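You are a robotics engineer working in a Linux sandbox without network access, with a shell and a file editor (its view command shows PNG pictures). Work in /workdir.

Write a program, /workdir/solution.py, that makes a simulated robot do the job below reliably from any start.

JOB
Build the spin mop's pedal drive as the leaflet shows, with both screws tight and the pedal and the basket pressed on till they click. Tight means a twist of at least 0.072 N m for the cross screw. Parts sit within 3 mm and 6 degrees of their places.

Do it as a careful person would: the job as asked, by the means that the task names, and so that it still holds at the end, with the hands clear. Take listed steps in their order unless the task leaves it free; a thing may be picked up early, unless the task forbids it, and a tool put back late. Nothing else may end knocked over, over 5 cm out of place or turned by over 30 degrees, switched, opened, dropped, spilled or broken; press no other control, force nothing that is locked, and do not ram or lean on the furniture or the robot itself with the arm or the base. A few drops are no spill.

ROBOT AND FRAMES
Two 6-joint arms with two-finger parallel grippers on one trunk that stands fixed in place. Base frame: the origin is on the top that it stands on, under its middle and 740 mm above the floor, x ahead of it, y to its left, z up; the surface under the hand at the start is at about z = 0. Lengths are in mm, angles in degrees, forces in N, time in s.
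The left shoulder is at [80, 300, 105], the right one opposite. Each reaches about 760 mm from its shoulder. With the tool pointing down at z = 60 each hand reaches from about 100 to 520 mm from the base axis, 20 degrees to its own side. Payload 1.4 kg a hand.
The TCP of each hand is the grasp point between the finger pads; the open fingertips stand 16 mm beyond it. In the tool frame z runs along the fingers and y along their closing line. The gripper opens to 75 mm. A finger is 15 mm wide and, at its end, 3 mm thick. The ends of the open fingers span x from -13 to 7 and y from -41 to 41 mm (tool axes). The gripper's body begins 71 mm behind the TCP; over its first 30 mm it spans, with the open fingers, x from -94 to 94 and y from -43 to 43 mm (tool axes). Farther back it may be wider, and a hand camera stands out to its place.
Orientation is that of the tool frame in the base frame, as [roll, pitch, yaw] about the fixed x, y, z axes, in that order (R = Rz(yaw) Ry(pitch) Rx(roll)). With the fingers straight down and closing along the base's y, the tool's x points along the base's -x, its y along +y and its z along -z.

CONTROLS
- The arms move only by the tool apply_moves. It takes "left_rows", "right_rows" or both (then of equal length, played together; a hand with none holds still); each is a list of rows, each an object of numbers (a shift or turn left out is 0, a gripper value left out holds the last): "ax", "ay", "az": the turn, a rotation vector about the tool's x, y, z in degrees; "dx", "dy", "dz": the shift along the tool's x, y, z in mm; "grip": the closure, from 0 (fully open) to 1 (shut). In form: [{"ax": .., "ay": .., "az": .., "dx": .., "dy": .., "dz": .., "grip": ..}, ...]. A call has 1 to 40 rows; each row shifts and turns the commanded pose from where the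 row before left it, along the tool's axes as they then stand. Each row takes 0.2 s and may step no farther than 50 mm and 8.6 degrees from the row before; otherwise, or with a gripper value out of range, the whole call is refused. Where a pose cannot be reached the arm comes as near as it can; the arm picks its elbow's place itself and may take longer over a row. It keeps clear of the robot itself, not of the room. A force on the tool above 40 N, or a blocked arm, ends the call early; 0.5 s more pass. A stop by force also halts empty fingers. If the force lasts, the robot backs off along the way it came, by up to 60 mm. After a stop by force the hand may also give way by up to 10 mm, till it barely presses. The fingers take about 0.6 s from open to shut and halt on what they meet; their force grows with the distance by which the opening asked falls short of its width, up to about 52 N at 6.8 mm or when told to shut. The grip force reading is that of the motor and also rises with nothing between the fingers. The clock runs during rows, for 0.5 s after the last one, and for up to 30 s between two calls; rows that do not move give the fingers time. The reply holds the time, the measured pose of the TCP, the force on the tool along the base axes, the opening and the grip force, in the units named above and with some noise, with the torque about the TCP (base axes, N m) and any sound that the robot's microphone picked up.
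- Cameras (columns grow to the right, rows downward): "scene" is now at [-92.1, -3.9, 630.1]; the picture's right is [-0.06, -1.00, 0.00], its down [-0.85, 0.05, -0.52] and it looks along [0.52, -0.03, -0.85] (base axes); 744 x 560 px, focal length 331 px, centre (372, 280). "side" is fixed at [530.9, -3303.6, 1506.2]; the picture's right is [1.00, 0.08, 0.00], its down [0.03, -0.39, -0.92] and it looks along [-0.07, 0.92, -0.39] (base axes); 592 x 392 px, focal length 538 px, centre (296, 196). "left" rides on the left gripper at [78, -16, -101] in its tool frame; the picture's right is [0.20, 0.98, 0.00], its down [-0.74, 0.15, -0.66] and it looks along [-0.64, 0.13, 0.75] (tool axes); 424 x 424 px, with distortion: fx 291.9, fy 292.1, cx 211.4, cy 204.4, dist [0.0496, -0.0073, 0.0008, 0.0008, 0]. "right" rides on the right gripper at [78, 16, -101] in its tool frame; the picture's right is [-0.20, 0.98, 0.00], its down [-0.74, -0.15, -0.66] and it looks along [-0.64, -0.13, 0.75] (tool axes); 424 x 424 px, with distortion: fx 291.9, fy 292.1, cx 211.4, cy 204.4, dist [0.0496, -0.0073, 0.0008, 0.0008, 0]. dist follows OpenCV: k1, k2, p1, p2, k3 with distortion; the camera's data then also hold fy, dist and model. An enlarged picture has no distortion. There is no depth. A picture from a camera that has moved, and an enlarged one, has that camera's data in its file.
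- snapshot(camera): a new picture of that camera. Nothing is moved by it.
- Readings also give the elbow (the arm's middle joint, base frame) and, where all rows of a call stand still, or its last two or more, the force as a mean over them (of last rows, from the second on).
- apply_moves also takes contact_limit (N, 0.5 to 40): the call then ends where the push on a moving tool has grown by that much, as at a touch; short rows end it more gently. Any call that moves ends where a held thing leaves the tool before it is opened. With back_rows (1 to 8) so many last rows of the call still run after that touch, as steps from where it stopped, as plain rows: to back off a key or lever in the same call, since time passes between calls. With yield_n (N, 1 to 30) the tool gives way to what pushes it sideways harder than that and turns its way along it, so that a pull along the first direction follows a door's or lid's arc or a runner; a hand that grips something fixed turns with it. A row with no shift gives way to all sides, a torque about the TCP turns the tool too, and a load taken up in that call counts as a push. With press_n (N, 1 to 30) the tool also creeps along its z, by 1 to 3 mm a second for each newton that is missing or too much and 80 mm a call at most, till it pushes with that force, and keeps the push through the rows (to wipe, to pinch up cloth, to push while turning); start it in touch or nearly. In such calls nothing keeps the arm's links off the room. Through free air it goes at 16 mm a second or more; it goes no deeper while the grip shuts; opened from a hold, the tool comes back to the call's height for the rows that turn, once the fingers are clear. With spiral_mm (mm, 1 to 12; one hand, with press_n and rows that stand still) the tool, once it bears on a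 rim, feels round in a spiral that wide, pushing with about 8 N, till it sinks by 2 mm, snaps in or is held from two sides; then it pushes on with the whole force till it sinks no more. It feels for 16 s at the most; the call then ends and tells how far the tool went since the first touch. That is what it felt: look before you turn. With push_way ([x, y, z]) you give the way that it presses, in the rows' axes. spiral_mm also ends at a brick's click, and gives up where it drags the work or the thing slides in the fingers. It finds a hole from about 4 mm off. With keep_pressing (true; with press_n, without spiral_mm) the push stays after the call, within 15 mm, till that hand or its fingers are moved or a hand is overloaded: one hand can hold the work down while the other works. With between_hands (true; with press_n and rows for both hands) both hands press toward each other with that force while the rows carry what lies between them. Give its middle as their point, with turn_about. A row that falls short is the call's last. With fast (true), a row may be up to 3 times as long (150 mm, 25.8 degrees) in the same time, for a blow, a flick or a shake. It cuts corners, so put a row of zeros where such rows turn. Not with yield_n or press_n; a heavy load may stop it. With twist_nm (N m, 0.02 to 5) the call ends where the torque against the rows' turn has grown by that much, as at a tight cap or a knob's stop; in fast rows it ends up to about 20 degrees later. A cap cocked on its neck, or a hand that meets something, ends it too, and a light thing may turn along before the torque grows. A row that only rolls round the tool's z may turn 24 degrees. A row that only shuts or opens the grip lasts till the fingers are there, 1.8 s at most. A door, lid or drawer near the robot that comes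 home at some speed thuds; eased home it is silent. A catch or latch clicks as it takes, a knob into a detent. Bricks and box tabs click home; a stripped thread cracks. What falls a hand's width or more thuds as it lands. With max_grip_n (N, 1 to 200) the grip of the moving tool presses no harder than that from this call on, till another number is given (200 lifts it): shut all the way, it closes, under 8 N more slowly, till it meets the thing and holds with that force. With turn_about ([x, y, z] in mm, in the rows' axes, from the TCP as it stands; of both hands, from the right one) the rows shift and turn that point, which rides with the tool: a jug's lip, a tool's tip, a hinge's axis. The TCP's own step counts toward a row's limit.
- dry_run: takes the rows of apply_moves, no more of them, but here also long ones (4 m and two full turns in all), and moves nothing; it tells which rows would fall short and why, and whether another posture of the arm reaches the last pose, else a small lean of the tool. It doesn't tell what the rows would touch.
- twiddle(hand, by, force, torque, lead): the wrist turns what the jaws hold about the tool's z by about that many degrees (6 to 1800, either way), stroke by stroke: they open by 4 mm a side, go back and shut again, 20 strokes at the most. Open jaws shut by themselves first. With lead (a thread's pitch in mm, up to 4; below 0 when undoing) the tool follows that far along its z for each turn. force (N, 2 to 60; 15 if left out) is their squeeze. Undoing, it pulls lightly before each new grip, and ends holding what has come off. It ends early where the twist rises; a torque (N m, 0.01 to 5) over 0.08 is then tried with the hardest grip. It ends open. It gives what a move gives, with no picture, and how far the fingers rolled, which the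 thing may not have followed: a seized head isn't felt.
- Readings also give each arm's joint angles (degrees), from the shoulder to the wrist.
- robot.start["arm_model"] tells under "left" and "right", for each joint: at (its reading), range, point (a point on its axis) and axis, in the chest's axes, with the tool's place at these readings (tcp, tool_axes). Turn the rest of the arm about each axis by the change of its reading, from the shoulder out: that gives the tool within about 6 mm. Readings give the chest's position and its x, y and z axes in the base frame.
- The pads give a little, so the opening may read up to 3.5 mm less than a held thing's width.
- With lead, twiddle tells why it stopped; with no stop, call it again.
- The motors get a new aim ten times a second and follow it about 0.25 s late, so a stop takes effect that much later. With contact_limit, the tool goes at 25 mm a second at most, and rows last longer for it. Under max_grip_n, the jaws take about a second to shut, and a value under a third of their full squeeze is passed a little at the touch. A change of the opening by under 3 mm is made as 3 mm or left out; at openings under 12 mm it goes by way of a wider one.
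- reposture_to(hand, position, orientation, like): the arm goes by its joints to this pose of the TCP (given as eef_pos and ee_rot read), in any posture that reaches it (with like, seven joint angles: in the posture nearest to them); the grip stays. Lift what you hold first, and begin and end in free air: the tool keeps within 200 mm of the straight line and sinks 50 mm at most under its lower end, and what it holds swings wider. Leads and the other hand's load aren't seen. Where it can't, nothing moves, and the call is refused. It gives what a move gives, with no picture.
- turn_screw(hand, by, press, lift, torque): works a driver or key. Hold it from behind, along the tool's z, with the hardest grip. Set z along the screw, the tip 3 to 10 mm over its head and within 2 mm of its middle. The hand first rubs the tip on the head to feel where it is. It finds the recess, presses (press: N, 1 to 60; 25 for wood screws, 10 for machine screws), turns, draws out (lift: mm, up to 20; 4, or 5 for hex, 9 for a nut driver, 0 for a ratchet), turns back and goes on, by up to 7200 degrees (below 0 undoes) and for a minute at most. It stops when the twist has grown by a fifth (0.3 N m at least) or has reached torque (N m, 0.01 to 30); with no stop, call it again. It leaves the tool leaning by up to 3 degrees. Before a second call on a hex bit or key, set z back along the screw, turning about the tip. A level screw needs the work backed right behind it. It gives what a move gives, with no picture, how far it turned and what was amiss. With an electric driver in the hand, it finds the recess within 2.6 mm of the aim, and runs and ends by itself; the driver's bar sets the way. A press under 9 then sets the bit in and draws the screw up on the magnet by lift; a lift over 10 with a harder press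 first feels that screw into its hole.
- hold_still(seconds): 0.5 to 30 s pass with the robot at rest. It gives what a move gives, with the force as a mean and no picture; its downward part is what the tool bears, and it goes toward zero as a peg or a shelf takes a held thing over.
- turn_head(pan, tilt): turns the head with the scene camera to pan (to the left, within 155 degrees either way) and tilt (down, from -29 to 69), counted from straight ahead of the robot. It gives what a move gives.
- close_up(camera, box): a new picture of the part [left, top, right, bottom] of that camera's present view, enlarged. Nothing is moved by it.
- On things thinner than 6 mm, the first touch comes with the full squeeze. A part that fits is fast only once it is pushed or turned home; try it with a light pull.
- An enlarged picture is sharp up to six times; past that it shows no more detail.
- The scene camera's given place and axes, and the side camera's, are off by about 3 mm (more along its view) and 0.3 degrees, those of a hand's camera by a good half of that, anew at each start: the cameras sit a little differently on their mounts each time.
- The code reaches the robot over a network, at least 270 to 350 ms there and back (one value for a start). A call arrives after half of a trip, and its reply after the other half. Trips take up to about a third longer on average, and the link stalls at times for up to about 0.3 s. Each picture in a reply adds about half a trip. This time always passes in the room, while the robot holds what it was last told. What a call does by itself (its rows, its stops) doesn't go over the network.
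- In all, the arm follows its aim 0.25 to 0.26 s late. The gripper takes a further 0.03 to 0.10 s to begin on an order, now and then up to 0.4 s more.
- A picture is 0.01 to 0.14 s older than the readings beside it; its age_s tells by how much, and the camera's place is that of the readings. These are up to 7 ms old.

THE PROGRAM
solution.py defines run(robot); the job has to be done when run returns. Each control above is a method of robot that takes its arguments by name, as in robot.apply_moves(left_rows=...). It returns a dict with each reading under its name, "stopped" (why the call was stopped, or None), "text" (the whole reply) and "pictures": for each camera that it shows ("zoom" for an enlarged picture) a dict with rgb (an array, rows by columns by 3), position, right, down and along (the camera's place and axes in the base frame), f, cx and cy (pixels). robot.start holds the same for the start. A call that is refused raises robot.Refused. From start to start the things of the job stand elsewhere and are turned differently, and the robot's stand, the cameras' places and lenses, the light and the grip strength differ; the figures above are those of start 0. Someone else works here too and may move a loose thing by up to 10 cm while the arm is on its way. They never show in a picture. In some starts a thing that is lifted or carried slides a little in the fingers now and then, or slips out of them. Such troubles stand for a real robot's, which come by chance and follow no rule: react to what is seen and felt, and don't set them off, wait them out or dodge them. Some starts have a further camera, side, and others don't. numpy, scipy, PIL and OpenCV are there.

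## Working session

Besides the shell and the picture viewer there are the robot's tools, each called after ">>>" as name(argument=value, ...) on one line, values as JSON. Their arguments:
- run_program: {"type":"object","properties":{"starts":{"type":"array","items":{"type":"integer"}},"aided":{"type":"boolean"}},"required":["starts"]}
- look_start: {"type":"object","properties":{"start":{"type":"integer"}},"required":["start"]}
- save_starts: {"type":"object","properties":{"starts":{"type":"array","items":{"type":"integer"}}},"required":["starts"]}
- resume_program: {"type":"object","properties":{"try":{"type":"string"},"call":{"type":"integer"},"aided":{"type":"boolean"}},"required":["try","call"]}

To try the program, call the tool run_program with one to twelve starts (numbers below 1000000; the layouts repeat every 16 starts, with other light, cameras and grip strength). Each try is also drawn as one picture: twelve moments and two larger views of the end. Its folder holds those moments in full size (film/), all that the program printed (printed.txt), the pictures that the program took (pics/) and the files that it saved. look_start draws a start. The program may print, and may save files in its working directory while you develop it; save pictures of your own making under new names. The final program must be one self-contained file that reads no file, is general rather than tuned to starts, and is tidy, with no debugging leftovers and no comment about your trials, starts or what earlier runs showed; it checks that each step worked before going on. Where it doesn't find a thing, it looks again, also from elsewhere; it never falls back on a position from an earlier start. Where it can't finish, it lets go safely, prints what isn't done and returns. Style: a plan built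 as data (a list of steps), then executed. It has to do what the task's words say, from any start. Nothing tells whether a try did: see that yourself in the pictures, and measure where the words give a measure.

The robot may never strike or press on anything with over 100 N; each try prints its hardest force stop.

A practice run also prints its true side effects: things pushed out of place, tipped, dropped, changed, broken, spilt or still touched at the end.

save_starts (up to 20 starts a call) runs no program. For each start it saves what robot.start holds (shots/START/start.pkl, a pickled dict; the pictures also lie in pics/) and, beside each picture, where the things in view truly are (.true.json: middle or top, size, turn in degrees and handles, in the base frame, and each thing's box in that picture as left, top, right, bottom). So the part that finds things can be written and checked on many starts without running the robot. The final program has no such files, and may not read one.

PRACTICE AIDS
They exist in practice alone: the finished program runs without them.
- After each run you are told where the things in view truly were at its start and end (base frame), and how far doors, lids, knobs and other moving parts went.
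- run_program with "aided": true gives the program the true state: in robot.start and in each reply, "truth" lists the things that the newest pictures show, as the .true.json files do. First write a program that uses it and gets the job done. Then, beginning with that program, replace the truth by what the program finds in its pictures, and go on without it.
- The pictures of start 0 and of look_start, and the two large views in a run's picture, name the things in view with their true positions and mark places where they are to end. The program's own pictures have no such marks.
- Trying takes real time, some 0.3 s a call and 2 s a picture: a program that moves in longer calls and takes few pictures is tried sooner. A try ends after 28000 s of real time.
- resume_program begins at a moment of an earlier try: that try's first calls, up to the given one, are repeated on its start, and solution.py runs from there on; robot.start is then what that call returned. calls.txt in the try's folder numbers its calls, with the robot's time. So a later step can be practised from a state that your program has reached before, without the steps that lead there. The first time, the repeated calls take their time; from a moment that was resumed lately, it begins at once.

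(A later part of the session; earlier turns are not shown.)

```bash
cd /workdir && cat src/n_screw.py src/o_work.py src/y_plan.py src/z_run.py dev/build.py dev/m3.py dev/hook.py
```

```text
# ---------------------------------------------------------------- the screws

SCREW_HOME = COVER_TOP - SCREW_SHANK
FINGERTIP = np.array([PAD_X, 0, TIP])


def twirling(swing):
    """The grasp that turns a standing screw by its head, through so many degrees either way."""
    return Grasp((0, 0, SCREW_SHANK), 0, 9.2, (0,), (0,), force=15, swings=tuple(np.linspace(swing, -swing, 5)))


class Fitter(Builder):
    """Runs the screws down with the fingers and tightens them with the screwdriver. The assembly stands free, so
    a screw that can go no further turns it along; pressed down by the screwdriver, that takes about twice the twist asked for."""
    PITCH, RECESS, TIGHT = 0.8, 2.5, 0.13

    def follow_turn(self, camera, screw):
        """Finds the assembly anew, which may have turned along with a screw, and gives that clockwise turn."""
        cover, about = screw.root, pose(at=screw.middle)
        before = cover.kind.resting(cover.pose)
        view = self.picture(camera, cover.middle, cover.kind.shape.radius + 20)
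        starts = about @ spin(-radians(np.r_[0:28:2.5, -2.5])) @ inv(about) @ before
        found = self.fitted(view, cover, starts, 8, doubt([3, 3, 1.5], [0.7, 0.7, 3]))
        if found.merit > self.GOOD and found.share > 0.12:
            cover.put(found.pose)
        return -wrap(yaw_of(cover.pose) - yaw_of(before))

    # ------------------------------------------------------------ with the fingers

    def pinch_head(self, arm, step, turned):
        """Lets the open fingers down on the cover around the screw's head, and shuts them."""
        tool = pose(turned, carry(self.things[step.host].pose, [*step.seat[:2], COVER_TOP])) @ pose(at=-FINGERTIP)
        arm.settle(tool, FINGERTIP, within=1.0)
        height = arm.sink(raised(tool, -5), FINGERTIP, 1.0) - 5
        arm.relax()
        arm.set_fingers(0, arm.grasp.force)
        say('pinch', height, carry(inv(tool) @ arm.pose, FINGERTIP) - FINGERTIP, arm.width)

    def twirl(self, arm, screw, angles, berth):
        """Turns the pinched screw clockwise through the angles, and draws it back towards its berth meanwhile.
        Near the end it turns a little at a time. Tells whether the screw is down."""
        at, start = carry(arm.pose, FINGERTIP), arm.pose
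        ways = at + np.outer(angles / angles[-1], np.r_[np.clip(berth - screw.middle[:2], -3, 3), 0])
        path = arm.joints_for(pose(turn(2, -angles), ways) @ pose(at=-at) @ start)
        feed = self.PITCH * angles[0] / (2 * pi)
        while len(path):
            rows = min(len(path), max(4, int((screw.place[2, 3] - SCREW_HOME - 1.2) / feed)))
            arm.follow(path[:rows], free=False)
            path, screw.place = path[rows:], raised(screw.place, -rows * feed)
            gap = screw.place[2, 3] - SCREW_HOME
            if gap < 0.2 or gap < 1.2 and self.follow_turn(arm.hand, screw) > radians(5):
                say('down', gap)
                return True
        return False

    def run_down(self, step):
        """Turns a standing screw with the fingertips, stroke by stroke, till its head is at the cover."""
        screw, cover = self.things[step.part], self.things[step.host]
        goals, berth = cover.kind.resting(cover.pose) @ self.seats(step), screw.middle[:2]
        hold = cheapest(self.best_hold(arm, screw, twirling(swing), np.array([1000 / swing]), goals, step.lift)
                        for arm in self.arms.values() for swing in (108, 102, 96, 84, 66, 45))
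        if hold.arm is None:
            raise Trouble(f"no hand can turn {screw.name}")
        arm, swing = hold.arm, hold.grasp.swings[0]
        turns = (hold.goal @ spin(radians(np.arange(swing, -swing - 1, -6))) @ hold.tool)[:, :3, :3]

        def above(height):
            return arm.joints_for(pose(turns, carry(cover.pose, [*step.seat[:2], COVER_TOP + height])) @ pose(at=-FINGERTIP))

        self.travel(arm, above(step.lift)[0], 20)
        arm.grasp, misses = hold.grasp, 0
        self.see(arm, cover, 8)
        while misses < 4:
            back = above(14)
            arm.follow(back[np.argmin(np.abs(back[:, 5] - arm.q[5]))::-1])
            self.follow_turn(arm.hand, screw)
            self.pinch_head(arm, step, turns[0])
            misses = 0 if arm.grips else misses + 1
            down = arm.grips and self.twirl(arm, screw, radians(6) * np.arange(1, len(turns)), berth)
            arm.relax()
            arm.set_fingers(20)
            arm.rise(10)
            arm.refresh()
            say('stroke', screw.place[2, 3] - SCREW_HOME, tru(self, arm.hand, screw))
            if down:
                self.follow_turn(arm.hand, screw)
                return arm.rise(15)
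        raise Trouble(f"the fingers miss the head of {screw.name}")

    def is_down(self, step):
        """Whether the screw's head is seen close over the cover."""
        screw, cover = self.things[step.part], self.things[step.host]
        for view in self.looks_at(screw, (35, 62)):
            starts = cover.pose @ shift(*step.seat[:2], SCREW_HOME + np.array([0, 2, 4]))
            if self.sight_rider(view, screw, starts, 3, doubt([0.3, 0.3, 2], 1)):
                say('gap', screw.place[:3, 3] - [*step.seat[:2], SCREW_HOME])
                screw.place = shift(*step.seat[:2], max(screw.place[2, 3], SCREW_HOME))
                break
        return screw.place[2, 3] < SCREW_HOME + 1.5

    # ------------------------------------------------------------ with the screwdriver

    def find_tip(self, view, driver, height=None):
        """Where the view shows the screwdriver's tip, given its height; None if it is not made out."""
        start = driver.pose if height is None else raised(driver.pose, height - driver.pose[2, 3])
        found = locate(view, bit_shape(), [start], 14, doubt([3, 3, 0.1], [3, 3, 0.1]))
        say('  bit', round(found.merit, 2), found.pose[:3, 3] - driver.pose[:3, 3])
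        return found.pose[:3, 3] if found.merit > 0.5 else None

    def watch(self, arm, step, height=None):
        """Finds the screw's head and the screwdriver's tip in one picture of the other hand's camera."""
        driver, screw, camera = arm.load, self.things[step.mate], self.other(arm).hand
        self.follow_turn(camera, screw)
        view = self.picture(camera, driver.pose[:3, 3] + 8 * UP, 55)
        self.sight_rider(view, screw, [screw.root.pose @ shift(*step.seat[:2], SCREW_HOME)], 3, doubt([1.5, 1.5, 0.1], 0.2))
        tip, grip = self.find_tip(view, driver, height), carry(driver.pose, arm.grasp.centre)
        if tip is not None:
            swing = Rotation.from_rotvec(np.cross(unit(driver.pose[:3, 3] - grip), unit(tip - grip))).as_matrix()
            driver.place = inv(arm.pose) @ pose(swing @ driver.pose[:3, :3], tip)

    def upright(self, arm, step, turned, height, aside=(0, 0)):
        """The tool's poses that have the screwdriver so turned, with its tip so high over the screw's head."""
        return pose(turned, carry(self.things[step.mate].pose, [*aside, SCREW_LENGTH + height])) @ inv(arm.load.place)

    def feel_length(self, arm, step, turned):
        """Finds how far the screwdriver reaches, by touching the cover beside the screw."""
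        aside, low = (14, -10 * np.sign(step.seat[1])), SCREW_SHANK - SCREW_LENGTH
        arm.hover(self.upright(arm, step, turned, low, aside), 10)
        self.watch(arm, step)
        if arm.sink(self.upright(arm, step, turned, low - 12, aside), arm.load.place[:3, 3], 1.1) < 1:
            raise Trouble("the screwdriver does not meet the cover")
        arm.relax()
        self.watch(arm, step, carry(self.things[step.mate].pose, [*aside, SCREW_SHANK])[2])
        arm.rise(12)

    def engage(self, arm, step, turned):
        """Sets the bit into the screw's recess."""
        driver, screw, nudge = arm.load, self.things[step.mate], np.zeros(2)
        for _ in range(8):
            arm.hover(self.upright(arm, step, turned, 0, nudge), 7)
            self.watch(arm, step)
            tip = driver.place[:3, 3]
            arm.settle(self.upright(arm, step, turned, 0, nudge), tip, within=0.6)
            arm.sink(self.upright(arm, step, turned, -self.RECESS - 2, nudge), tip, 0.7)
            arm.push(arm.q, tip, 4)
            view = self.picture(self.other(arm).hand, driver.pose[:3, 3] + 8 * UP, 55)
            seen = self.find_tip(view, driver, screw.pose[2, 3] + SCREW_LENGTH - 1.5)
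            miss = carry(inv(screw.pose), driver.pose[:3, 3] if seen is None else seen)[:2]
            say('engage', miss, 'felt', carry(inv(screw.pose), driver.pose[:3, 3]) - [0, 0, SCREW_LENGTH])
            if norm(miss) < 1.5:
                return
            nudge = 0.7 * nudge - 0.3 * np.clip(miss, -2.5, 2.5)
            arm.relax()
            arm.rise(9)
        raise Trouble(f"the bit does not find the recess of {screw.name}")

    def drive(self, arm, step, turns):
        """Turns the engaged bit through one sweep, pressing on it. Tells whether the screw is tight."""
        driver, screw = arm.load, self.things[step.mate]
        at, tip, force, spun = driver.pose[:3, 3], driver.place[:3, 3], 11, 0.0
        for posture in arm.joints_for(pose(turns, at) @ inv(driver.place)):
            arm.push(posture, tip, force)
            spun += self.follow_turn(self.other(arm).hand, screw)
            say('drive', force, degrees(spun), arm.twist(at), driver.pose[:3, 3] - at, arm.force, tru(self, self.other(arm).hand, screw))
            if spun > radians(6):
                if arm.twist(at) > self.TIGHT or force > 12:
                    return True
                force, spun = 16, radians(3)
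        return False

    def tighten(self, step):
        """Tightens a screw with the screwdriver in one hand, while the other hand watches."""
        driver, screw, cover = self.things[step.part], self.things[step.mate], self.things[step.host]
        grasp = driver.kind.grasps[0]
        hold = self.fetch(driver, cover.kind.resting(cover.pose) @ self.seats(step), step.lift, grasp)
        arm, watcher = hold.arm, self.other(hold.arm)
        turns = (hold.goal @ spin(radians(np.linspace(grasp.swings[0], grasp.swings[-1], 14))))[:, :3, :3]
        self.travel(arm, arm.joints_for(self.upright(arm, step, turns[0], step.lift)))
        arm.station = np.concatenate([arm.joints_for(self.upright(arm, step, turns[[0, 3, 6, 8, 11, 13]], h)) for h in (0, step.lift)])
        self.travel(watcher, self.vantage(watcher, (screw.middle + cover.middle) / 2 + 12 * UP, (200, 450), slants=(35, 60)), 0)
        watcher.station = watcher.q[None]
        self.see_load(arm)
        self.see(watcher, cover, 8)
        self.watch(arm, step)
        _dump(self, step.mate + ' up')
        self.feel_length(arm, step, turns[0])
        for _ in range(10):
            self.engage(arm, step, turns[0])
            tight = self.drive(arm, step, turns)
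            arm.relax()
            arm.rise(step.lift if tight else 12)
            if tight:
                arm.station = watcher.station = None
                return
            arm.follow(arm.joints_for(self.upright(arm, step, turns[::-1], 11)))
        raise Trouble(f"{screw.name} does not get tight")

    def put_back(self, step):
        """Lays a tool where it was taken from."""
        tool = self.things[step.part]
        spots = shift(*np.r_[[[0, 0]], ring(0, 0, 15, 8)].T) @ tool.home
        room = self.room_at(tool, spots)
        hold = self.fetch(tool, spots[room >= min(room.max(), 20)], 40, tool.kind.grasps[-1])
        self.lay_down(hold.arm, hold.goal)

    def is_back(self, step):
        tool = self.things[step.part]
        if tool.home is None or tool.parent:
            return not tool.parent
        return norm(tool.middle - carry(tool.home, tool.kind.shape.centre)) < 35 and tool.pose[:3, 2] @ tool.home[:3, 2] > cos(radians(20))
# ---------------------------------------------------------------- working through the plan

class Worker(Fitter):
    """Does each step till it has worked, and sorts things out between the attempts."""
    ATTEMPTS = 6

    def find(self, things):
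        """Makes sure that it is known where the things are."""
        if any(thing.root.place is None for thing in things):
            self.take_stock(things)
        for thing in things:
            if thing.root.place is None:
                raise Missing(f"the {thing.root.name} is nowhere to be seen")

    def recover(self, step, trouble):
        """Lifts the hands clear after a mishap, and gives up what is no longer known."""
        reply, host = self.robot.hold_still(seconds=0.5), self.things[step.host]
        for arm in self.arms.values():
            arm.read(reply)
            arm.refresh()
            arm.station = None
            if arm.load and not arm.grips:
                thing, arm.load = arm.load, None
                if step.entry and thing.name != "screwdriver" and norm(self.offset(step)[:2]) < 15:
                    thing.put(self.seat(step), host)
                else:
                    thing.put(None)
            if min(arm.pose[2, 3], arm.load.pose[2, 3] if arm.load else np.inf) < 85:
                with suppress(Trouble):
                    arm.line(raised(arm.pose, 40), 5, free=False)
        if isinstance(trouble, Lost):
            thing = trouble.thing
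            place, parent = thing.place, thing.parent
            thing.put(None)
            if parent:
                self.take_stock([thing], 3)
                if thing.place is None:
                    thing.put(place, parent)

    def perform(self, step):
        for attempt in range(self.ATTEMPTS):
            try:
                self.find([self.things[step.part], self.things[step.host]])
                if attempt and step.check and step.check(self, step):
                    return
                step.action(self, step)
                if step.check and not step.check(self, step):
                    raise Trouble(f"the {step.part} is not seen in its place")
                return
            except Missing:
                raise
            except (Trouble, self.robot.Refused) as trouble:
                print(f"Trying to {step.text}: {trouble}.")
                say('TROUBLE', trouble)
                self.recover(step, trouble)
        raise Trouble(f"{self.ATTEMPTS} attempts have failed")

    def get_ready(self):
        """Finds the things and calibrates both arms on them."""
        self.take_stock([self.things[step.part] for step in self.plan])
        for arm in self.arms.values():
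            with suppress(Trouble):
                self.acquaint(arm)

    def wind_up(self):
        """Empties the hands, sees the screwdriver back in its place and folds the arms up."""
        mishaps, back = (Trouble, self.robot.Refused), next(step for step in self.plan if step.action is Fitter.put_back)
        for arm, _ in product(self.arms.values(), range(3)):
            with suppress(*mishaps):
                if arm.load and arm.load.name != back.part:
                    self.put_aside(arm)
        with suppress(*mishaps):
            if self.things[back.part].place is None or not self.is_back(back):
                self.perform(back)
        for arm in 2 * [self.arms[self.working], self.other(self.arms[self.working])]:
            with suppress(*mishaps):
                if arm.load:
                    self.put_aside(arm)
                self.park(arm)
def screw_steps():
    screws = [(f"screw {k + 1}", post) for k, post in enumerate(POSTS)]
    return [
        *(Step(f"stand {screw} in its hole", Builder.stand_screw, Builder.is_seated, screw, "cover",
               (*post, SCREW_HOME + 4.8), turns=36, entry=9.2, lift=34) for screw, post in screws),
        *(Step(f"run {screw} down", Fitter.run_down, Fitter.is_down, screw, "cover",
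               (*post, SCREW_HOME + 4.8), turns=36, lift=30, grasp=twirling(90)) for screw, post in screws),
        *(Step(f"tighten {screw}", Fitter.tighten, None, "screwdriver", "cover",
               (*post, COVER_TOP + 1.5), turns=36, lift=30, mate=screw) for screw, post in screws),
        Step("put the screwdriver back", Fitter.put_back, Fitter.is_back, "screwdriver"),
    ]


PLAN = [
    Step("set the housing down within easy reach", Builder.draw_near, None, "housing"),
    Step("lay the toothed bar in its channel", Builder.lay_bar, Builder.is_seated, "bar",
         seat=(CHANNEL_X, -42, 4.7), entry=7.5, lift=33, play=(2.5, 6, 3)),
    Step("lay the spring behind the bar", Builder.lay_spring, Builder.is_seated, "spring",
         seat=(-52.5, 28, 10.7), turns=2, entry=8, lift=35, mate="bar", play=(2.5, 4, 3.5)),
    Step("put the yellow gear on the middle pin", Builder.mount_gear, Builder.is_seated, "yellow gear",
         seat=(PINS["yellow gear"], AXLE_Y, 4.8), turns=24, entry=27, lift=48),
    Step("put the red spindle on the end pin", Builder.mount_gear, Builder.is_seated, "spindle",
         seat=(PINS["spindle"], AXLE_Y, 4.8), turns=12, entry=22, lift=48, mate="yellow gear"),
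    Step("put the white gear on the first pin", Builder.mount_gear, Builder.is_seated, "white gear",
         seat=(PINS["white gear"], AXLE_Y, 4.8), turns=28, entry=27, lift=48, mate="yellow gear"),
    Step("put the cover on", Builder.close_cover, Builder.is_closed, "cover", seat=(0, 0, COVER_SEAT), entry=33, lift=72),
    *screw_steps(),
    Step("press the pedal on till it clicks", Builder.press_on, Builder.is_fast, "pedal",
         seat=(-50.1, -86, 14.25), turns=2, entry=9, lift=36, mate="bar"),
    Step("press the basket on till it clicks", Builder.press_on, Builder.is_fast, "basket",
         seat=(PINS["spindle"], AXLE_Y, 50.8), turns=4, entry=18, lift=38, mate="spindle"),
]
def run(robot):
    worker, left = Worker(robot, PLAN), list(PLAN)
    try:
        worker.get_ready()
        while left:
            worker.perform(left[0])
            print(f"Done: {left.pop(0).text}.")
    except (Trouble, robot.Refused) as trouble:
        print(f"Giving up: {trouble}.\nNot done: {'; '.join(step.text for step in left)}.")
    finally:
        worker.wind_up()
"""build.py [dev main file] [try state-label]   (no args: the final program)"""
import sys,glob,pickle,base64,zlib
src='\n\n'.join(open(f).read().strip('\n')+'\n' for f in sorted(glob.glob('/workdir/src/[a-z]_*.py')))
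if len(sys.argv)>1:
    src+='\n\n'+open('/workdir/dev/hook.py').read()+'\n_BLOB = None\n'
    if len(sys.argv)>2:
        blob=pickle.load(open(f'/workdir/runs/{sys.argv[2]}/log.pkl','rb'))['states'][sys.argv[3]]
        src+=f"_LABEL = {sys.argv[3]!r}\n_BLOB = _zl.decompress(_b64.b64decode({base64.b64encode(zlib.compress(blob))!r}))\n"
        print('resume at call',pickle.loads(blob)['n'])
    src+=open('/workdir/dev/'+sys.argv[1]).read()+'\nrun = _guard(run)\n'
compile(src,'solution.py','exec'); open('/workdir/solution.py','w').write(src)
def rel(b,step):
    x=b.offset(step); return np.r_[x[:3],degrees(x[3:])].round(1)
def tru(b,cam,screw):
    if not _Dev.truth: return ''
    T=_Dev.truth[-1][1]; c=[t for t in T if t['name']=='gear cover']; s=[t for t in T if t['name'].startswith('cross screw') and 'driver' not in t['name'] and norm(np.array(t['centre'][:2])-screw.middle[:2])<30]
    return (s and c and round((s[0]['yaw']-c[0]['yaw'])%360)),c and c[0]['yaw'],s and s[0]['centre']
def run(robot):
    first=0
    if _BLOB: b=_restore(Worker,robot,_BLOB); first=int(_LABEL.split()[0]) if _LABEL[0].isdigit() else _FIRST
    else: b=Worker(robot,PLAN); b.get_ready()
    b.ATTEMPTS=_ATTEMPTS
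    try:
        for k,step in list(enumerate(PLAN))[first:]:
            if k in _SKIP: continue
            _dump(b,f'{k} {step.part}')
            b.perform(step)
        _dump(b,'end'); print('ALL DONE')
    except Trouble as t: print('GAVE UP at',k,t); say('GAVE UP',t)
    b.wind_up()
_ATTEMPTS=3; _SKIP=(); _FIRST=0
# ---------------------------------------------------------------- DEV HOOK
import pickle as _pk, time as _time, base64 as _b64, zlib as _zl, traceback as _tb
np.set_printoptions(precision=2, suppress=True, linewidth=200)
class _Dev:
    n = 0; t = 0; fits = []; calls = []; states = {}; log = None; truth = []; pics = {}; reads = {}
def say(*a):
    if _Dev.log is None: _Dev.log = open('log.txt', 'w')
    print(f'[{_Dev.n} {_Dev.t:.0f}s]', *a, file=_Dev.log, flush=True)
class _Spy:
    def __init__(s, robot): s._r, s.start, s.Refused = robot, robot.start, robot.Refused
    def __getattr__(s, name):
        def call(**k):
            r = getattr(s._r, name)(**k); _Dev.n += 1; _Dev.t = r.get('t', _Dev.t)
            if name != 'close_up':
                _Dev.calls.append((_Dev.n, name, {a: b for a, b in k.items() if 'rows' not in a}, {a: b for a, b in r.items() if a not in ('pictures', 'truth')}))
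                odd = {a: b for a, b in r.items() if b and a not in ('t', 'text', 'pictures', 'truth', 'stops so far') and not a.startswith(('left_', 'right_', 'chest', 'head')) and 'allow a turn' not in a}
                if odd: say('  reply', name, odd)
            else:
                r['pictures']['zoom']['n'] = _Dev.n; _Dev.pics[_Dev.n] = cv2.imencode('.jpg', r['pictures']['zoom']['rgb'], [cv2.IMWRITE_JPEG_QUALITY, 93, cv2.IMWRITE_JPEG_SAMPLING_FACTOR, cv2.IMWRITE_JPEG_SAMPLING_FACTOR_444])[1]
                if 'truth' in r: _Dev.truth.append((_Dev.n, r['truth']))
                _Dev.reads[_Dev.n] = dict({a: b for a, b in r.items() if a not in ('pictures', 'truth')}, cam={a: b for a, b in r['pictures']['zoom'].items() if a != 'rgb'})
            return r
        return call
_view_init = View.__init__
def _vi(self, picture, *a, **k):
    _view_init(self, picture, *a, **k); self.n = picture.get('n', -1)
View.__init__ = _vi
_fitted = Bench.fitted
def _f(self, view, thing, starts, reach, spread, *a, **k):
    f = _fitted(self, view, thing, starts, reach, spread, *a, **k)
    if view.size[0] < 800:
        arm = self.arms.get(view.camera)
        _Dev.fits.append(dict(n=view.n, name=thing.name, cam=view.camera, f=view.f, centre=view.centre, pose=view.pose, white=view.white, covers=[c.astype(np.float32) for c in view.covers],
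            starts=np.array(starts), reach=reach, spread=spread, found=f.pose, merit=(f.outline, f.edges, f.share), held=isinstance(thing.parent, Arm),
            axes=thing.parent.pose[:3, :3] if thing.parent else np.eye(3), others=[(t.name, t.pose) for t in self.known(thing)], hand=arm and (arm.width, arm.pose)))
        c = thing.kind.shape.centre; d = carry(f.pose, c) - carry(starts[0], c); r = degrees(Rotation.from_matrix(f.pose[:3, :3] @ starts[0][:3, :3].T).as_rotvec())
        if isinstance(thing.parent, Arm): d, r = d @ thing.parent.pose[:3, :3], r @ thing.parent.pose[:3, :3]
        if view.camera != 'scene' or f.merit > .55: say(f'  fit {view.camera} {thing.name}{" (held)" if isinstance(thing.parent, Arm) else ""} {f.outline:.2f}/{f.edges:.2f} sh{f.share:.2f} d', d.round(1), 'r', r.round(1))
    return f
Bench.fitted = _f
_send = Arm.send
def _s(self, aims, *a, **k):
    ok = _send(self, aims, *a, **k); _Dev.calls[-1][2].update(hand=self.hand, aim=aims[-1], q=self.q, rows=len(aims), tool=self.pose); return ok
Arm.send = _s
def _dump(b, label):
    key = lambda p: None if p is None else ('arm', p.hand) if isinstance(p, Arm) else ('thing', p.name)
    plain = lambda o, *skip: {k: v for k, v in vars(o).items() if k not in skip}
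    _Dev.states[label] = _pk.dumps(dict(n=_Dev.n, model=plain(b.model, 'sightings'), sightings=[vars(s) for s in b.model.sightings], clutter=np.packbits(b.clutter.taken),
        arms={h: dict(plain(a, 'robot', 'model', 'load', 'reply', 'grasp'), load=a.load and a.load.name, grasp=a.grasp and (a.grasp.width,a.grasp.centre,a.grasp.force)) for h, a in b.arms.items()},
        things={k: dict(plain(t, 'kind', 'parent'), parent=key(t.parent), lie=t.kind.lie) for k, t in b.things.items()},
        lenses={k: dict(f=v.f, cx=v.centre[0] + .5, cy=v.centre[1] + .5, size=v.size, white=v.white) for k, v in b.lenses.items()},
        rest=plain(b, 'robot', 'model', 'clutter', 'arms', 'things', 'lenses', 'plan')))
    say('=== STATE', label)
def _restore(cls, robot, blob):
    S = _pk.loads(blob); b = cls.__new__(cls); b.robot = robot; _Dev.n = S['n']
    b.model = Calibration.__new__(Calibration); vars(b.model).update(S['model']); b.model.sightings = [Sighting(**s) for s in S['sightings']]
    b.clutter = Clutter(); b.clutter.taken = np.unpackbits(S['clutter'])[:b.clutter.taken.size].reshape(Clutter.SIZE) > 0
    b.clutter.apart = cv2.distanceTransform((~b.clutter.taken).astype(np.uint8), cv2.DIST_L2, 5).clip(0, 250) * Clutter.CELL
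    b.lenses = {k: View(dict(v, rgb=np.zeros((*v['size'][::-1], 3), np.uint8)), np.eye(4), v['white']) for k, v in S['lenses'].items()}
    table = kinds(); b.things = {k: Thing(k, table[k.rstrip(' 12')]) for k in S['things']}; b.arms = {}
    for h, a in S['arms'].items():
        arm = b.arms[h] = Arm(robot, h, b.model); vars(arm).update(a); arm.load = b.things.get(a['load']); arm.grasp = a.get('grasp') and Grasp((a['grasp']+(None,))[1], 0, a['grasp'][0], ())
    for k, t in S['things'].items():
        vars(b.things[k]).update(t); b.things[k].kind.lie = t.get('lie', b.things[k].kind.lie); p = t['parent']; b.things[k].parent = p and (b.arms if p[0] == 'arm' else b.things)[p[1]]
    vars(b).update(S['rest']); b.plan = PLAN; return b
def _save():
    _pk.dump(dict(fits=_Dev.fits, calls=_Dev.calls, states=_Dev.states, truth=_Dev.truth, pics=_Dev.pics, reads=_Dev.reads), open('log.pkl', 'wb'))
def _guard(f):
    def run(robot):
        t0 = _time.process_time()
        try: f(_Spy(robot))
        except Exception: say(_tb.format_exc()); print(_tb.format_exc().strip().split(chr(10))[-1])
        say('cpu', _time.process_time() - t0); _save()
    return run
```

```bash
cd /workdir && cat dev/lib.py dev/dry.py dev/sub.py dev/lg.sh && ls runs | tail -20 && ls runs/042* | head -40
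```

```text
import glob,pickle,time,sys
sys.path.insert(0,'/workdir/dev')
for _f in sorted(glob.glob('/workdir/src/[a-y]_*.py')): exec(compile(open(_f).read(),_f,'exec'))
from util import sheet, load
np.set_printoptions(precision=2,suppress=True,linewidth=170)
def overlay(view,items,others=(),scale=2):
    im=cv2.resize(view.raw,None,fx=scale,fy=scale,interpolation=cv2.INTER_CUBIC)
    for shape,T in items:
        e=Edges(view,shape,T,others,2500)
        if not len(e.points): continue
        at,_=e.drawn(inv(view.pose)@T)
        for a,o in zip(((at+.5)*scale-.5).round().astype(int),e.outline):
            cv2.circle(im,tuple(map(int,a)),1 if scale>1.5 else 0,(255,0,255) if o else (255,255,0),-1)
    return im
def bundle(build,x,step,items,pose_of,reach=(4,3,2.5,2.5,2.5,2.5)):
    """items: (view, others, key); pose_of(x,key) -> pose. Least squares on the distance to found edge points."""
    from scipy.spatial import cKDTree
    from scipy.optimize import least_squares
    x0=x.copy()
    for r in reach:
        S=build(x); obs=[]
        for v,o,key in items:
            T=pose_of(x,key); e=Edges(v,S,T,o,600); found,n,w=e.search(inv(v.pose)@T,r); obs.append((v,key,e.index,e.outward*(np.abs(S.marks[2][e.index,2])*(S.marks[4][e.index]==WIRE))[:,None],found,n,w,S.marks[0][e.index]))
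        base=S; w0=np.abs(S.marks[2][:,2]).max()
        def res(y):
            S=build(x+y*step,base); out=[]
            for v,key,idx,off,found,n,w,_ in obs:
                p=S.marks[0][idx]+off*np.abs(S.marks[2][:,2]).max()/w0
                out.append(((found-v.project(carry(pose_of(x+y*step,key),p)))*n).sum(1)*np.sqrt(w))
            return np.r_[np.concatenate(out),(x+y*step-x0)/step*.3]
        s=least_squares(res,np.zeros(len(x)),loss='cauchy',f_scale=.5,diff_step=None,jac=lambda y:np.array([(res(y+d*.02)-res(y))/.02 for d in np.eye(len(y))]).T,max_nfev=5); x=x+s.x*step
    return x
class Fake:
    """Serves saved scene tiles."""
    def __init__(s,n,k=0):
        s.L=load(f'009_start{n}'); s.start=dict(s.L['start']); s.use(k); s.truth=[]
        for t in s.L['truth']:
            if not any(u['name']==t['name'] and norm(np.subtract(u['centre'],t['centre']))<5 for u in s.truth): s.truth.append(t)
    def use(s,k):
        S=s.L['sets'][k]; T=S['tiles']; s.start.update(S['read']); s.p=T[0]
        s.big=np.vstack([np.hstack([t['rgb'] for t in T[3*j:3*j+3]]) for j in range(3)])
    def close_up(s,camera,box):
        z=744/(box[2]-box[0])/3; M=np.float32([[z,0,-3*box[0]*z+(z-1)/2],[0,z,-3*box[1]*z+(z-1)/2]])
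        src=s.big if z>=1 else cv2.GaussianBlur(s.big,(0,0),.35/z)
        return {'pictures':{'zoom':dict(s.p,rgb=cv2.warpAffine(src,M,(744,560),flags=cv2.INTER_CUBIC),f=s.p['f']*z,cx=(s.p['cx']-3*box[0])*z,cy=(s.p['cy']-3*box[1])*z)}}
exec(open('/workdir/dev/hook.py').read().split('_view_init = View')[0].split('class _Dev')[0])
def restore(run,label,cls=None):
    """Bench state of a try, with a dummy robot."""
    src=open('/workdir/dev/hook.py').read(); g=dict(globals()); exec(src[src.index('class _Dev'):src.index('def say')]+src[src.index('def _restore'):src.index('def _save')],g)
    class R: start=pickle.load(open('/workdir/shots/0/start.pkl','rb'))
    return g['_restore'](cls or globals().get('Builder',Mover),R,load(run)['states'][label])
# whole plan with ideal arms and stubbed sight, on the true layouts
from t11 import *
import t11, lib, traceback
G=Builder.seats.__globals__; LOG=[]
G['say']=lambda *a: LOG.append(a); G['rel']=G['tru']=lambda *a:''; G['_dump']=lambda *a:None
class Refused(Exception): pass
def mk(n):
    class R: start=pickle.load(open(f'/workdir/shots/{n}/start.pkl','rb'))
    R.Refused=Refused; R.hold_still=lambda **k:None
    t11.Builder=lambda r:Worker(R,PLAN); b=bench_for(n); b.rows=0
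    S=[]
    for f in glob.glob(f'/workdir/shots/{n}/pics/*.true.json'):
        for t in json.load(open(f))['things']:
            if t['name']=='cross screw' and not any(norm(np.subtract(t['centre'],u['centre']))<5 for u in S): S.append(t)
    for k in (0,1):
        s=b.things[f'screw {k+1}']
        s.put(flat(*S[k]['centre'][:2],radians(S[k]['yaw']))@s.kind.lie if k<len(S) else None)
    rng=np.random.default_rng(n)
    for t in b.things.values():
        if t.place is None and t.name=='leaflet': t.put(flat(800,0,-pi/2))
        if t.place is None:
            sp,room=b.free_spots(t,18); t.put(sp[rng.integers(len(sp))]); print('  (made up',t.name,')')
    b.model.error=None
    for a in b.arms.values(): a.b=b
    return b
def send(s,aims,width=None,**k):
    s.b.rows+=len(aims)+4; s.aim=aims[-1]; d=s.aim-s.q
    s.q=np.clip(s.q,s.aim+s.LAG[0],s.aim+s.LAG[1])
    if width is not None: s.width=s.grasp.width if width==0 and 'trav' not in k and len(aims)==1 else width
    return True
Arm.send=send; Arm.anchor=lambda s:setattr(s,'aim',s.q); _r=Arm.read; Arm.read=lambda s,r:r and _r(s,r)
_p=Arm.push
def push(s,*a): _p(s,a[0],a[1],0); s.load.clicked=True
Arm.push=push; Arm.twist=lambda s,p:1
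Bench.error=lambda s,c:7; Bench.picture=lambda s,*a:None; Bench.sight=lambda s,*a:True; Handler.see_spring=lambda *a:None
def sr(s,view,thing,starts,*a):
    thing.place=inv(thing.parent.pose)@starts[0]; return True
Bench.sight_rider=sr
class F:
    def __init__(s,T): s.pose=T; s.merit=s.share=1
Bench.fitted=lambda s,v,t,starts,*a:F(starts[0])
Fitter.find_tip=lambda s,v,d,h=None:d.pose[:3,3]; Fitter.feel_length=lambda *a:None
def ft(s,cam,screw):
    a=radians(4)*(sys._getframe(1).f_code.co_name=='drive'); c=screw.root; ab=pose(at=screw.middle); c.put(ab@spin(-a)@inv(ab)@c.pose); return a
Fitter.follow_turn=ft
if __name__=='__main__':
  for n in map(int,sys.argv[1:]):
    t0=time.time(); b=mk(n); LOG.clear(); T=[]
    try:
        for a in b.arms.values(): b.park(a)
        for st in PLAN: t1=time.time(); b.perform(st); T.append(round(time.time()-t1))
        b.wind_up()
    except Trouble as e: print('GAVE UP',st.text,e)
    except Exception: traceback.print_exc()
    print(n,'rows',b.rows,'cpu',T)
    for l in LOG:
        if l[0]=='sites': print('  ',*l[2:8],np.array(l[8]))
    print('  ',' | '.join(f'{l[0][:6]} {l[2]:.0f}'+(f'/{l[4]:.0f}' if l[2]>9 else '') for l in LOG if len(l)>1 and isinstance(l[1],str) and l[1]=='direct'))
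def sub(p,*pairs):
    p='/workdir/'+(p if '/' in p else 'src/'+p); s=open(p).read()
    for a,b in zip(pairs[::2],pairs[1::2]):
        assert a in s,(p,a); s=s.replace(a,b)
    open(p,'w').write(s)

def between(p,a,b,new):
    p='/workdir/'+(p if '/' in p else 'src/'+p); s=open(p).read(); i=s.index(a); j=s.index(b,i) if b else len(s); open(p,'w').write(s[:i]+new+s[j:])
#!/bin/bash
# lg.sh run from to [all]: log lines between call numbers
awk -F'[][]' -v a=${2:-0} -v b=${3:-99999} '/^\[/{split($2,x," "); n=x[1]} n>=a && n<=b' /workdir/runs/$1/log.txt | { if [ -z "$4" ]; then grep -v "  fit "; else cat; fi; } | grep -v '^  File\|^    \|^$' | sed -E 's/([0-9]\.[0-9]{2})[0-9]+/\1/g; s/  +/ /g' | cut -c1-200
034_start16
035_start16
036_start16
037_start16
038_start16
039_start16
040_start16
041_start16
042_start16
042_start17
042_start18
042_start19
042_start20
042_start21
042_start22
042_start23
042_start24
042_start25
042_start26
042_start27
runs/042_start16:
calls.txt
film
film.png
log.txt
pics
printed.txt
solution.py

runs/042_start17:
log.txt
pics
printed.txt
solution.py

runs/042_start18:
calls.txt
film
film.png
log.txt
pics
printed.txt
solution.py

runs/042_start19:
calls.txt
film
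film.png
log.pkl
log.txt
pics
printed.txt
solution.py

runs/042_start20:
log.txt
pics
printed.txt
solution.py
```

```bash
cd /workdir/dev && python mem.py 19; cat ../runs/042_start17/printed.txt; cat ../runs/042_start16/printed.txt | head; tail -3 ../runs/042_start1[678]/log.txt
```

```text
start (12, 12)
imports (82, 82)
fake (120, 131)
init cur 15 peak 15 rss (143, 143) cpu 0.7
overview cur 39 peak 63 rss (180, 198) cpu 0.8
leaflet cur 54 peak 340 rss (254, 496) cpu 1.6
housing True cur 81 peak 198 rss (339, 496) cpu 4.1
cover True cur 81 peak 112 rss (339, 496) cpu 5.5
basket False cur 132 peak 250 rss (422, 496) cpu 10.2
white gear True cur 133 peak 166 rss (422, 496) cpu 10.8
yellow gear True cur 165 peak 286 rss (460, 496) cpu 12.8
spindle False cur 197 peak 317 rss (492, 496) cpu 13.9
bar True cur 229 peak 346 rss (524, 524) cpu 16.6
pedal True cur 261 peak 383 rss (562, 562) cpu 17.7
screwdriver False cur 293 peak 409 rss (588, 588) cpu 21.4
block True cur 324 peak 444 rss (619, 619) cpu 22.5
rest True cur 324 peak 361 rss (619, 619) cpu 23.1
screw 1 True cur 350 peak 476 rss (645, 645) cpu 24.0
screw 2 True cur 350 peak 434 rss (645, 645) cpu 25.1
clutter cur 350 peak 360 rss (645, 645) cpu 25.2
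vantage cur 350 peak 357 rss (646, 646) cpu 25.2
free_spots cur 350 peak 404 rss (646, 646) cpu 25.3
lay the toothed bar in its channel cur 350 peak 358 rss (646, 646) cpu 25.4
lay the spring behind the bar cur 350 peak 365 rss (646, 646) cpu 25.5
put the yellow gear on the middle pin cur 350 peak 364 rss (646, 646) cpu 25.6
put the red spindle on the end pin cur 350 peak 364 rss (646, 646) cpu 25.7
put the white gear on the first pin cur 350 peak 364 rss (646, 646) cpu 25.8
put the cover on cur 350 peak 358 rss (646, 646) cpu 25.8
stand screw 1 in its hole cur 350 peak 438 rss (646, 646) cpu 26.1
stand screw 2 in its hole cur 350 peak 438 rss (646, 646) cpu 26.5
run screw 1 down cur 350 peak 358 rss (646, 646) cpu 26.5
run screw 2 down cur 350 peak 358 rss (646, 646) cpu 26.6
tighten screw 1 cur 350 peak 421 rss (646, 646) cpu 27.3
tighten screw 2 cur 350 peak 421 rss (646, 646) cpu 28.0
press the pedal on till it clicks cur 350 peak 365 rss (646, 646) cpu 28.1
press the basket on till it clicks cur 350 peak 372 rss (646, 646) cpu 28.2Traceback (most recent call last):
  File "/workdir/dev/mem.py", line 25, in <module>
    b.choose_relay(d,h.pose@b.seats(PLAN[11]),30,d.kind.grasps[0]); mark('relay')
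    ~~~~~~~~~~~~~~^^^^^^^^^^^^^^^^^^^^^^^^^^^^^^^^^^^^^^^^^^^^^^^^
  File "/workdir/src/k_hand.py", line 107, in choose_relay
    picks = self.ways(thing, thing.kind.grasps)
  File "/workdir/src/k_hand.py", line 60, in ways
    return {(arm, grasp): self.pick_costs(arm, thing, grasp) for arm in self.arms.values() for grasp in grasps}
                          ~~~~~~~~~~~~~~~^^^^^^^^^^^^^^^^^^^
  File "/workdir/src/k_hand.py", line 47, in pick_costs
    tools = thing.pose @ grasp.poses
            ~~~~~~~~~~~^~~~~~~~~~~~~
ValueError: matmul: Input operand 0 does not have enough dimensions (has 0, gufunc core with signature (n?,k),(k,m?)->(n?,m?) requires 1)
tail: option used in invalid context -- 3
```

```bash
cd /workdir/dev && cat util.py && sed -n 1,60p t11.py && ls -la ../runs/042_start24/ && wc -l ../runs/042_start24/calls.txt && grep -c close_up ../runs/042_start24/calls.txt; ls ../runs/042_start24/pics | wc -l
```

```text
import pickle, numpy as np, cv2
from PIL import Image
def sheet(ims,out,cols=3,scale=1.0,labels=None):
    ims=[np.ascontiguousarray(i) for i in ims]
    if scale!=1: ims=[cv2.resize(i,None,fx=scale,fy=scale,interpolation=cv2.INTER_AREA if scale<1 else cv2.INTER_CUBIC) for i in ims]
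    h=max(i.shape[0] for i in ims); w=max(i.shape[1] for i in ims); rows=(len(ims)+cols-1)//cols
    W=np.zeros((rows*h,cols*w,3),np.uint8)
    for k,i in enumerate(ims):
        i=i.copy()
        if labels: cv2.putText(i,str(labels[k]),(4,14),0,.5,(255,255,0),1)
        W[(k//cols)*h:(k//cols)*h+i.shape[0],(k%cols)*w:(k%cols)*w+i.shape[1]]=i
    Image.fromarray(W).save('/workdir/pics/'+out)
def load(n): return pickle.load(open(f'/workdir/runs/{n}/log.pkl','rb'))
# planning feasibility on all layouts from the truth
from lib import *
import json
from t4 import NAMES
say=lambda *a:None
def bench_for(n):
    class R: start=pickle.load(open(f'/workdir/shots/{n}/start.pkl','rb'))
    b=Builder(R); T={}
    for f in glob.glob(f'/workdir/shots/{n}/pics/*.true.json'):
        for t in json.load(open(f))['things']: T.setdefault(t['name'],[]).append(t)
    for name,t in b.things.items():
        k=name.rstrip(' 12'); c=T.get(NAMES.get(k,k))
        if not c or name in('spring','screw 2'): continue
        c=c[0]; P=flat(*c['centre'][:2],radians(c['yaw']))
        t.put(P@shift(y=29) if k=='housing' else P@spin(pi*(k=='screwdriver'))@t.kind.lie)
    if b.things['rest'].place is not None: b.things['spring'].put(shift(z=11.6),b.things['rest'])
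    return b
def goals(b,name):
    S=lambda x,y,z,a:shift(x,y,z)@spin(radians(np.array(a,float)))
    if name=='bar': return S(CHANNEL_X,-42,4,[0]),9
    if name=='spring': return S(-52.5,30,9.9,[0,180]),9
    if name in PINS: return S(PINS[name],AXLE_Y,4,range(0,360,30)),27
    if name=='cover': return S(0,0,12,[0]),56
    if name=='pedal': return S(-50.1,-85,13.5,[0,180]),10
    if name=='basket': return S(PINS['spindle'],AXLE_Y,50,[20,110,200,290]),19
    return S(*POSTS[name=='screw 2'],31,range(0,360,10)),7
if __name__=='__main__':
  for n in range(16):
    b=bench_for(n); h=b.things['housing']; out=[]; t0=time.time()
    s1=b.things['screw 1']
    b.things['screw 2'].put(flat(250,-150,1.0*n)@s1.kind.lie)
    for name in ['bar','spring','yellow gear','spindle','white gear','cover','screw 1','screw 2','pedal','basket']:
        t=b.things[name]; seats,entry=goals(b,name)
        if t.place is None: out.append(name[:3]+' ?'); t.put(seats[0],h); continue
        hold=b.choose_hold(t,h.pose@seats,entry+24); s=f'{name[:3]} {hold.cost:.0f}'+(hold.arm.hand[0] if hold.arm else '')
        if 'screw' in name and hold.arm: s+='ab'[int((t.pose@hold.grasp)[2,0]>0)]
        if hold.cost>9 and name!='spring': s+=f'/{b.choose_relay(t,h.pose@seats,entry+24).cost:.0f}'
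        out.append(s); t.put(seats[0],h)
    print(n,' | '.join(out),round(time.time()-t0))
total 40696
drwxr-xr-x  4 agent agent     4096 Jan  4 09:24 .
drwxr-xr-x 86 agent agent     4096 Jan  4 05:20 ..
-rw-r--r--  1 agent agent    43441 Jan  1  1970 calls.txt
drwxr-xr-x  2 agent agent     4096 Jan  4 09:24 film
-rw-r--r--  1 agent agent  1214985 Jan  1  1970 film.png
-rw-r--r--  1 agent agent 40144385 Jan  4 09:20 log.pkl
-rw-r--r--  1 agent agent    57525 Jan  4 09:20 log.txt
drwxr-xr-x  2 agent agent    36864 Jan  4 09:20 pics
-rw-r--r--  1 agent agent      270 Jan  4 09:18 printed.txt
-rw-r--r--  1 agent agent   140331 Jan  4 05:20 solution.py
1781 ../runs/042_start24/calls.txt
422
850
```

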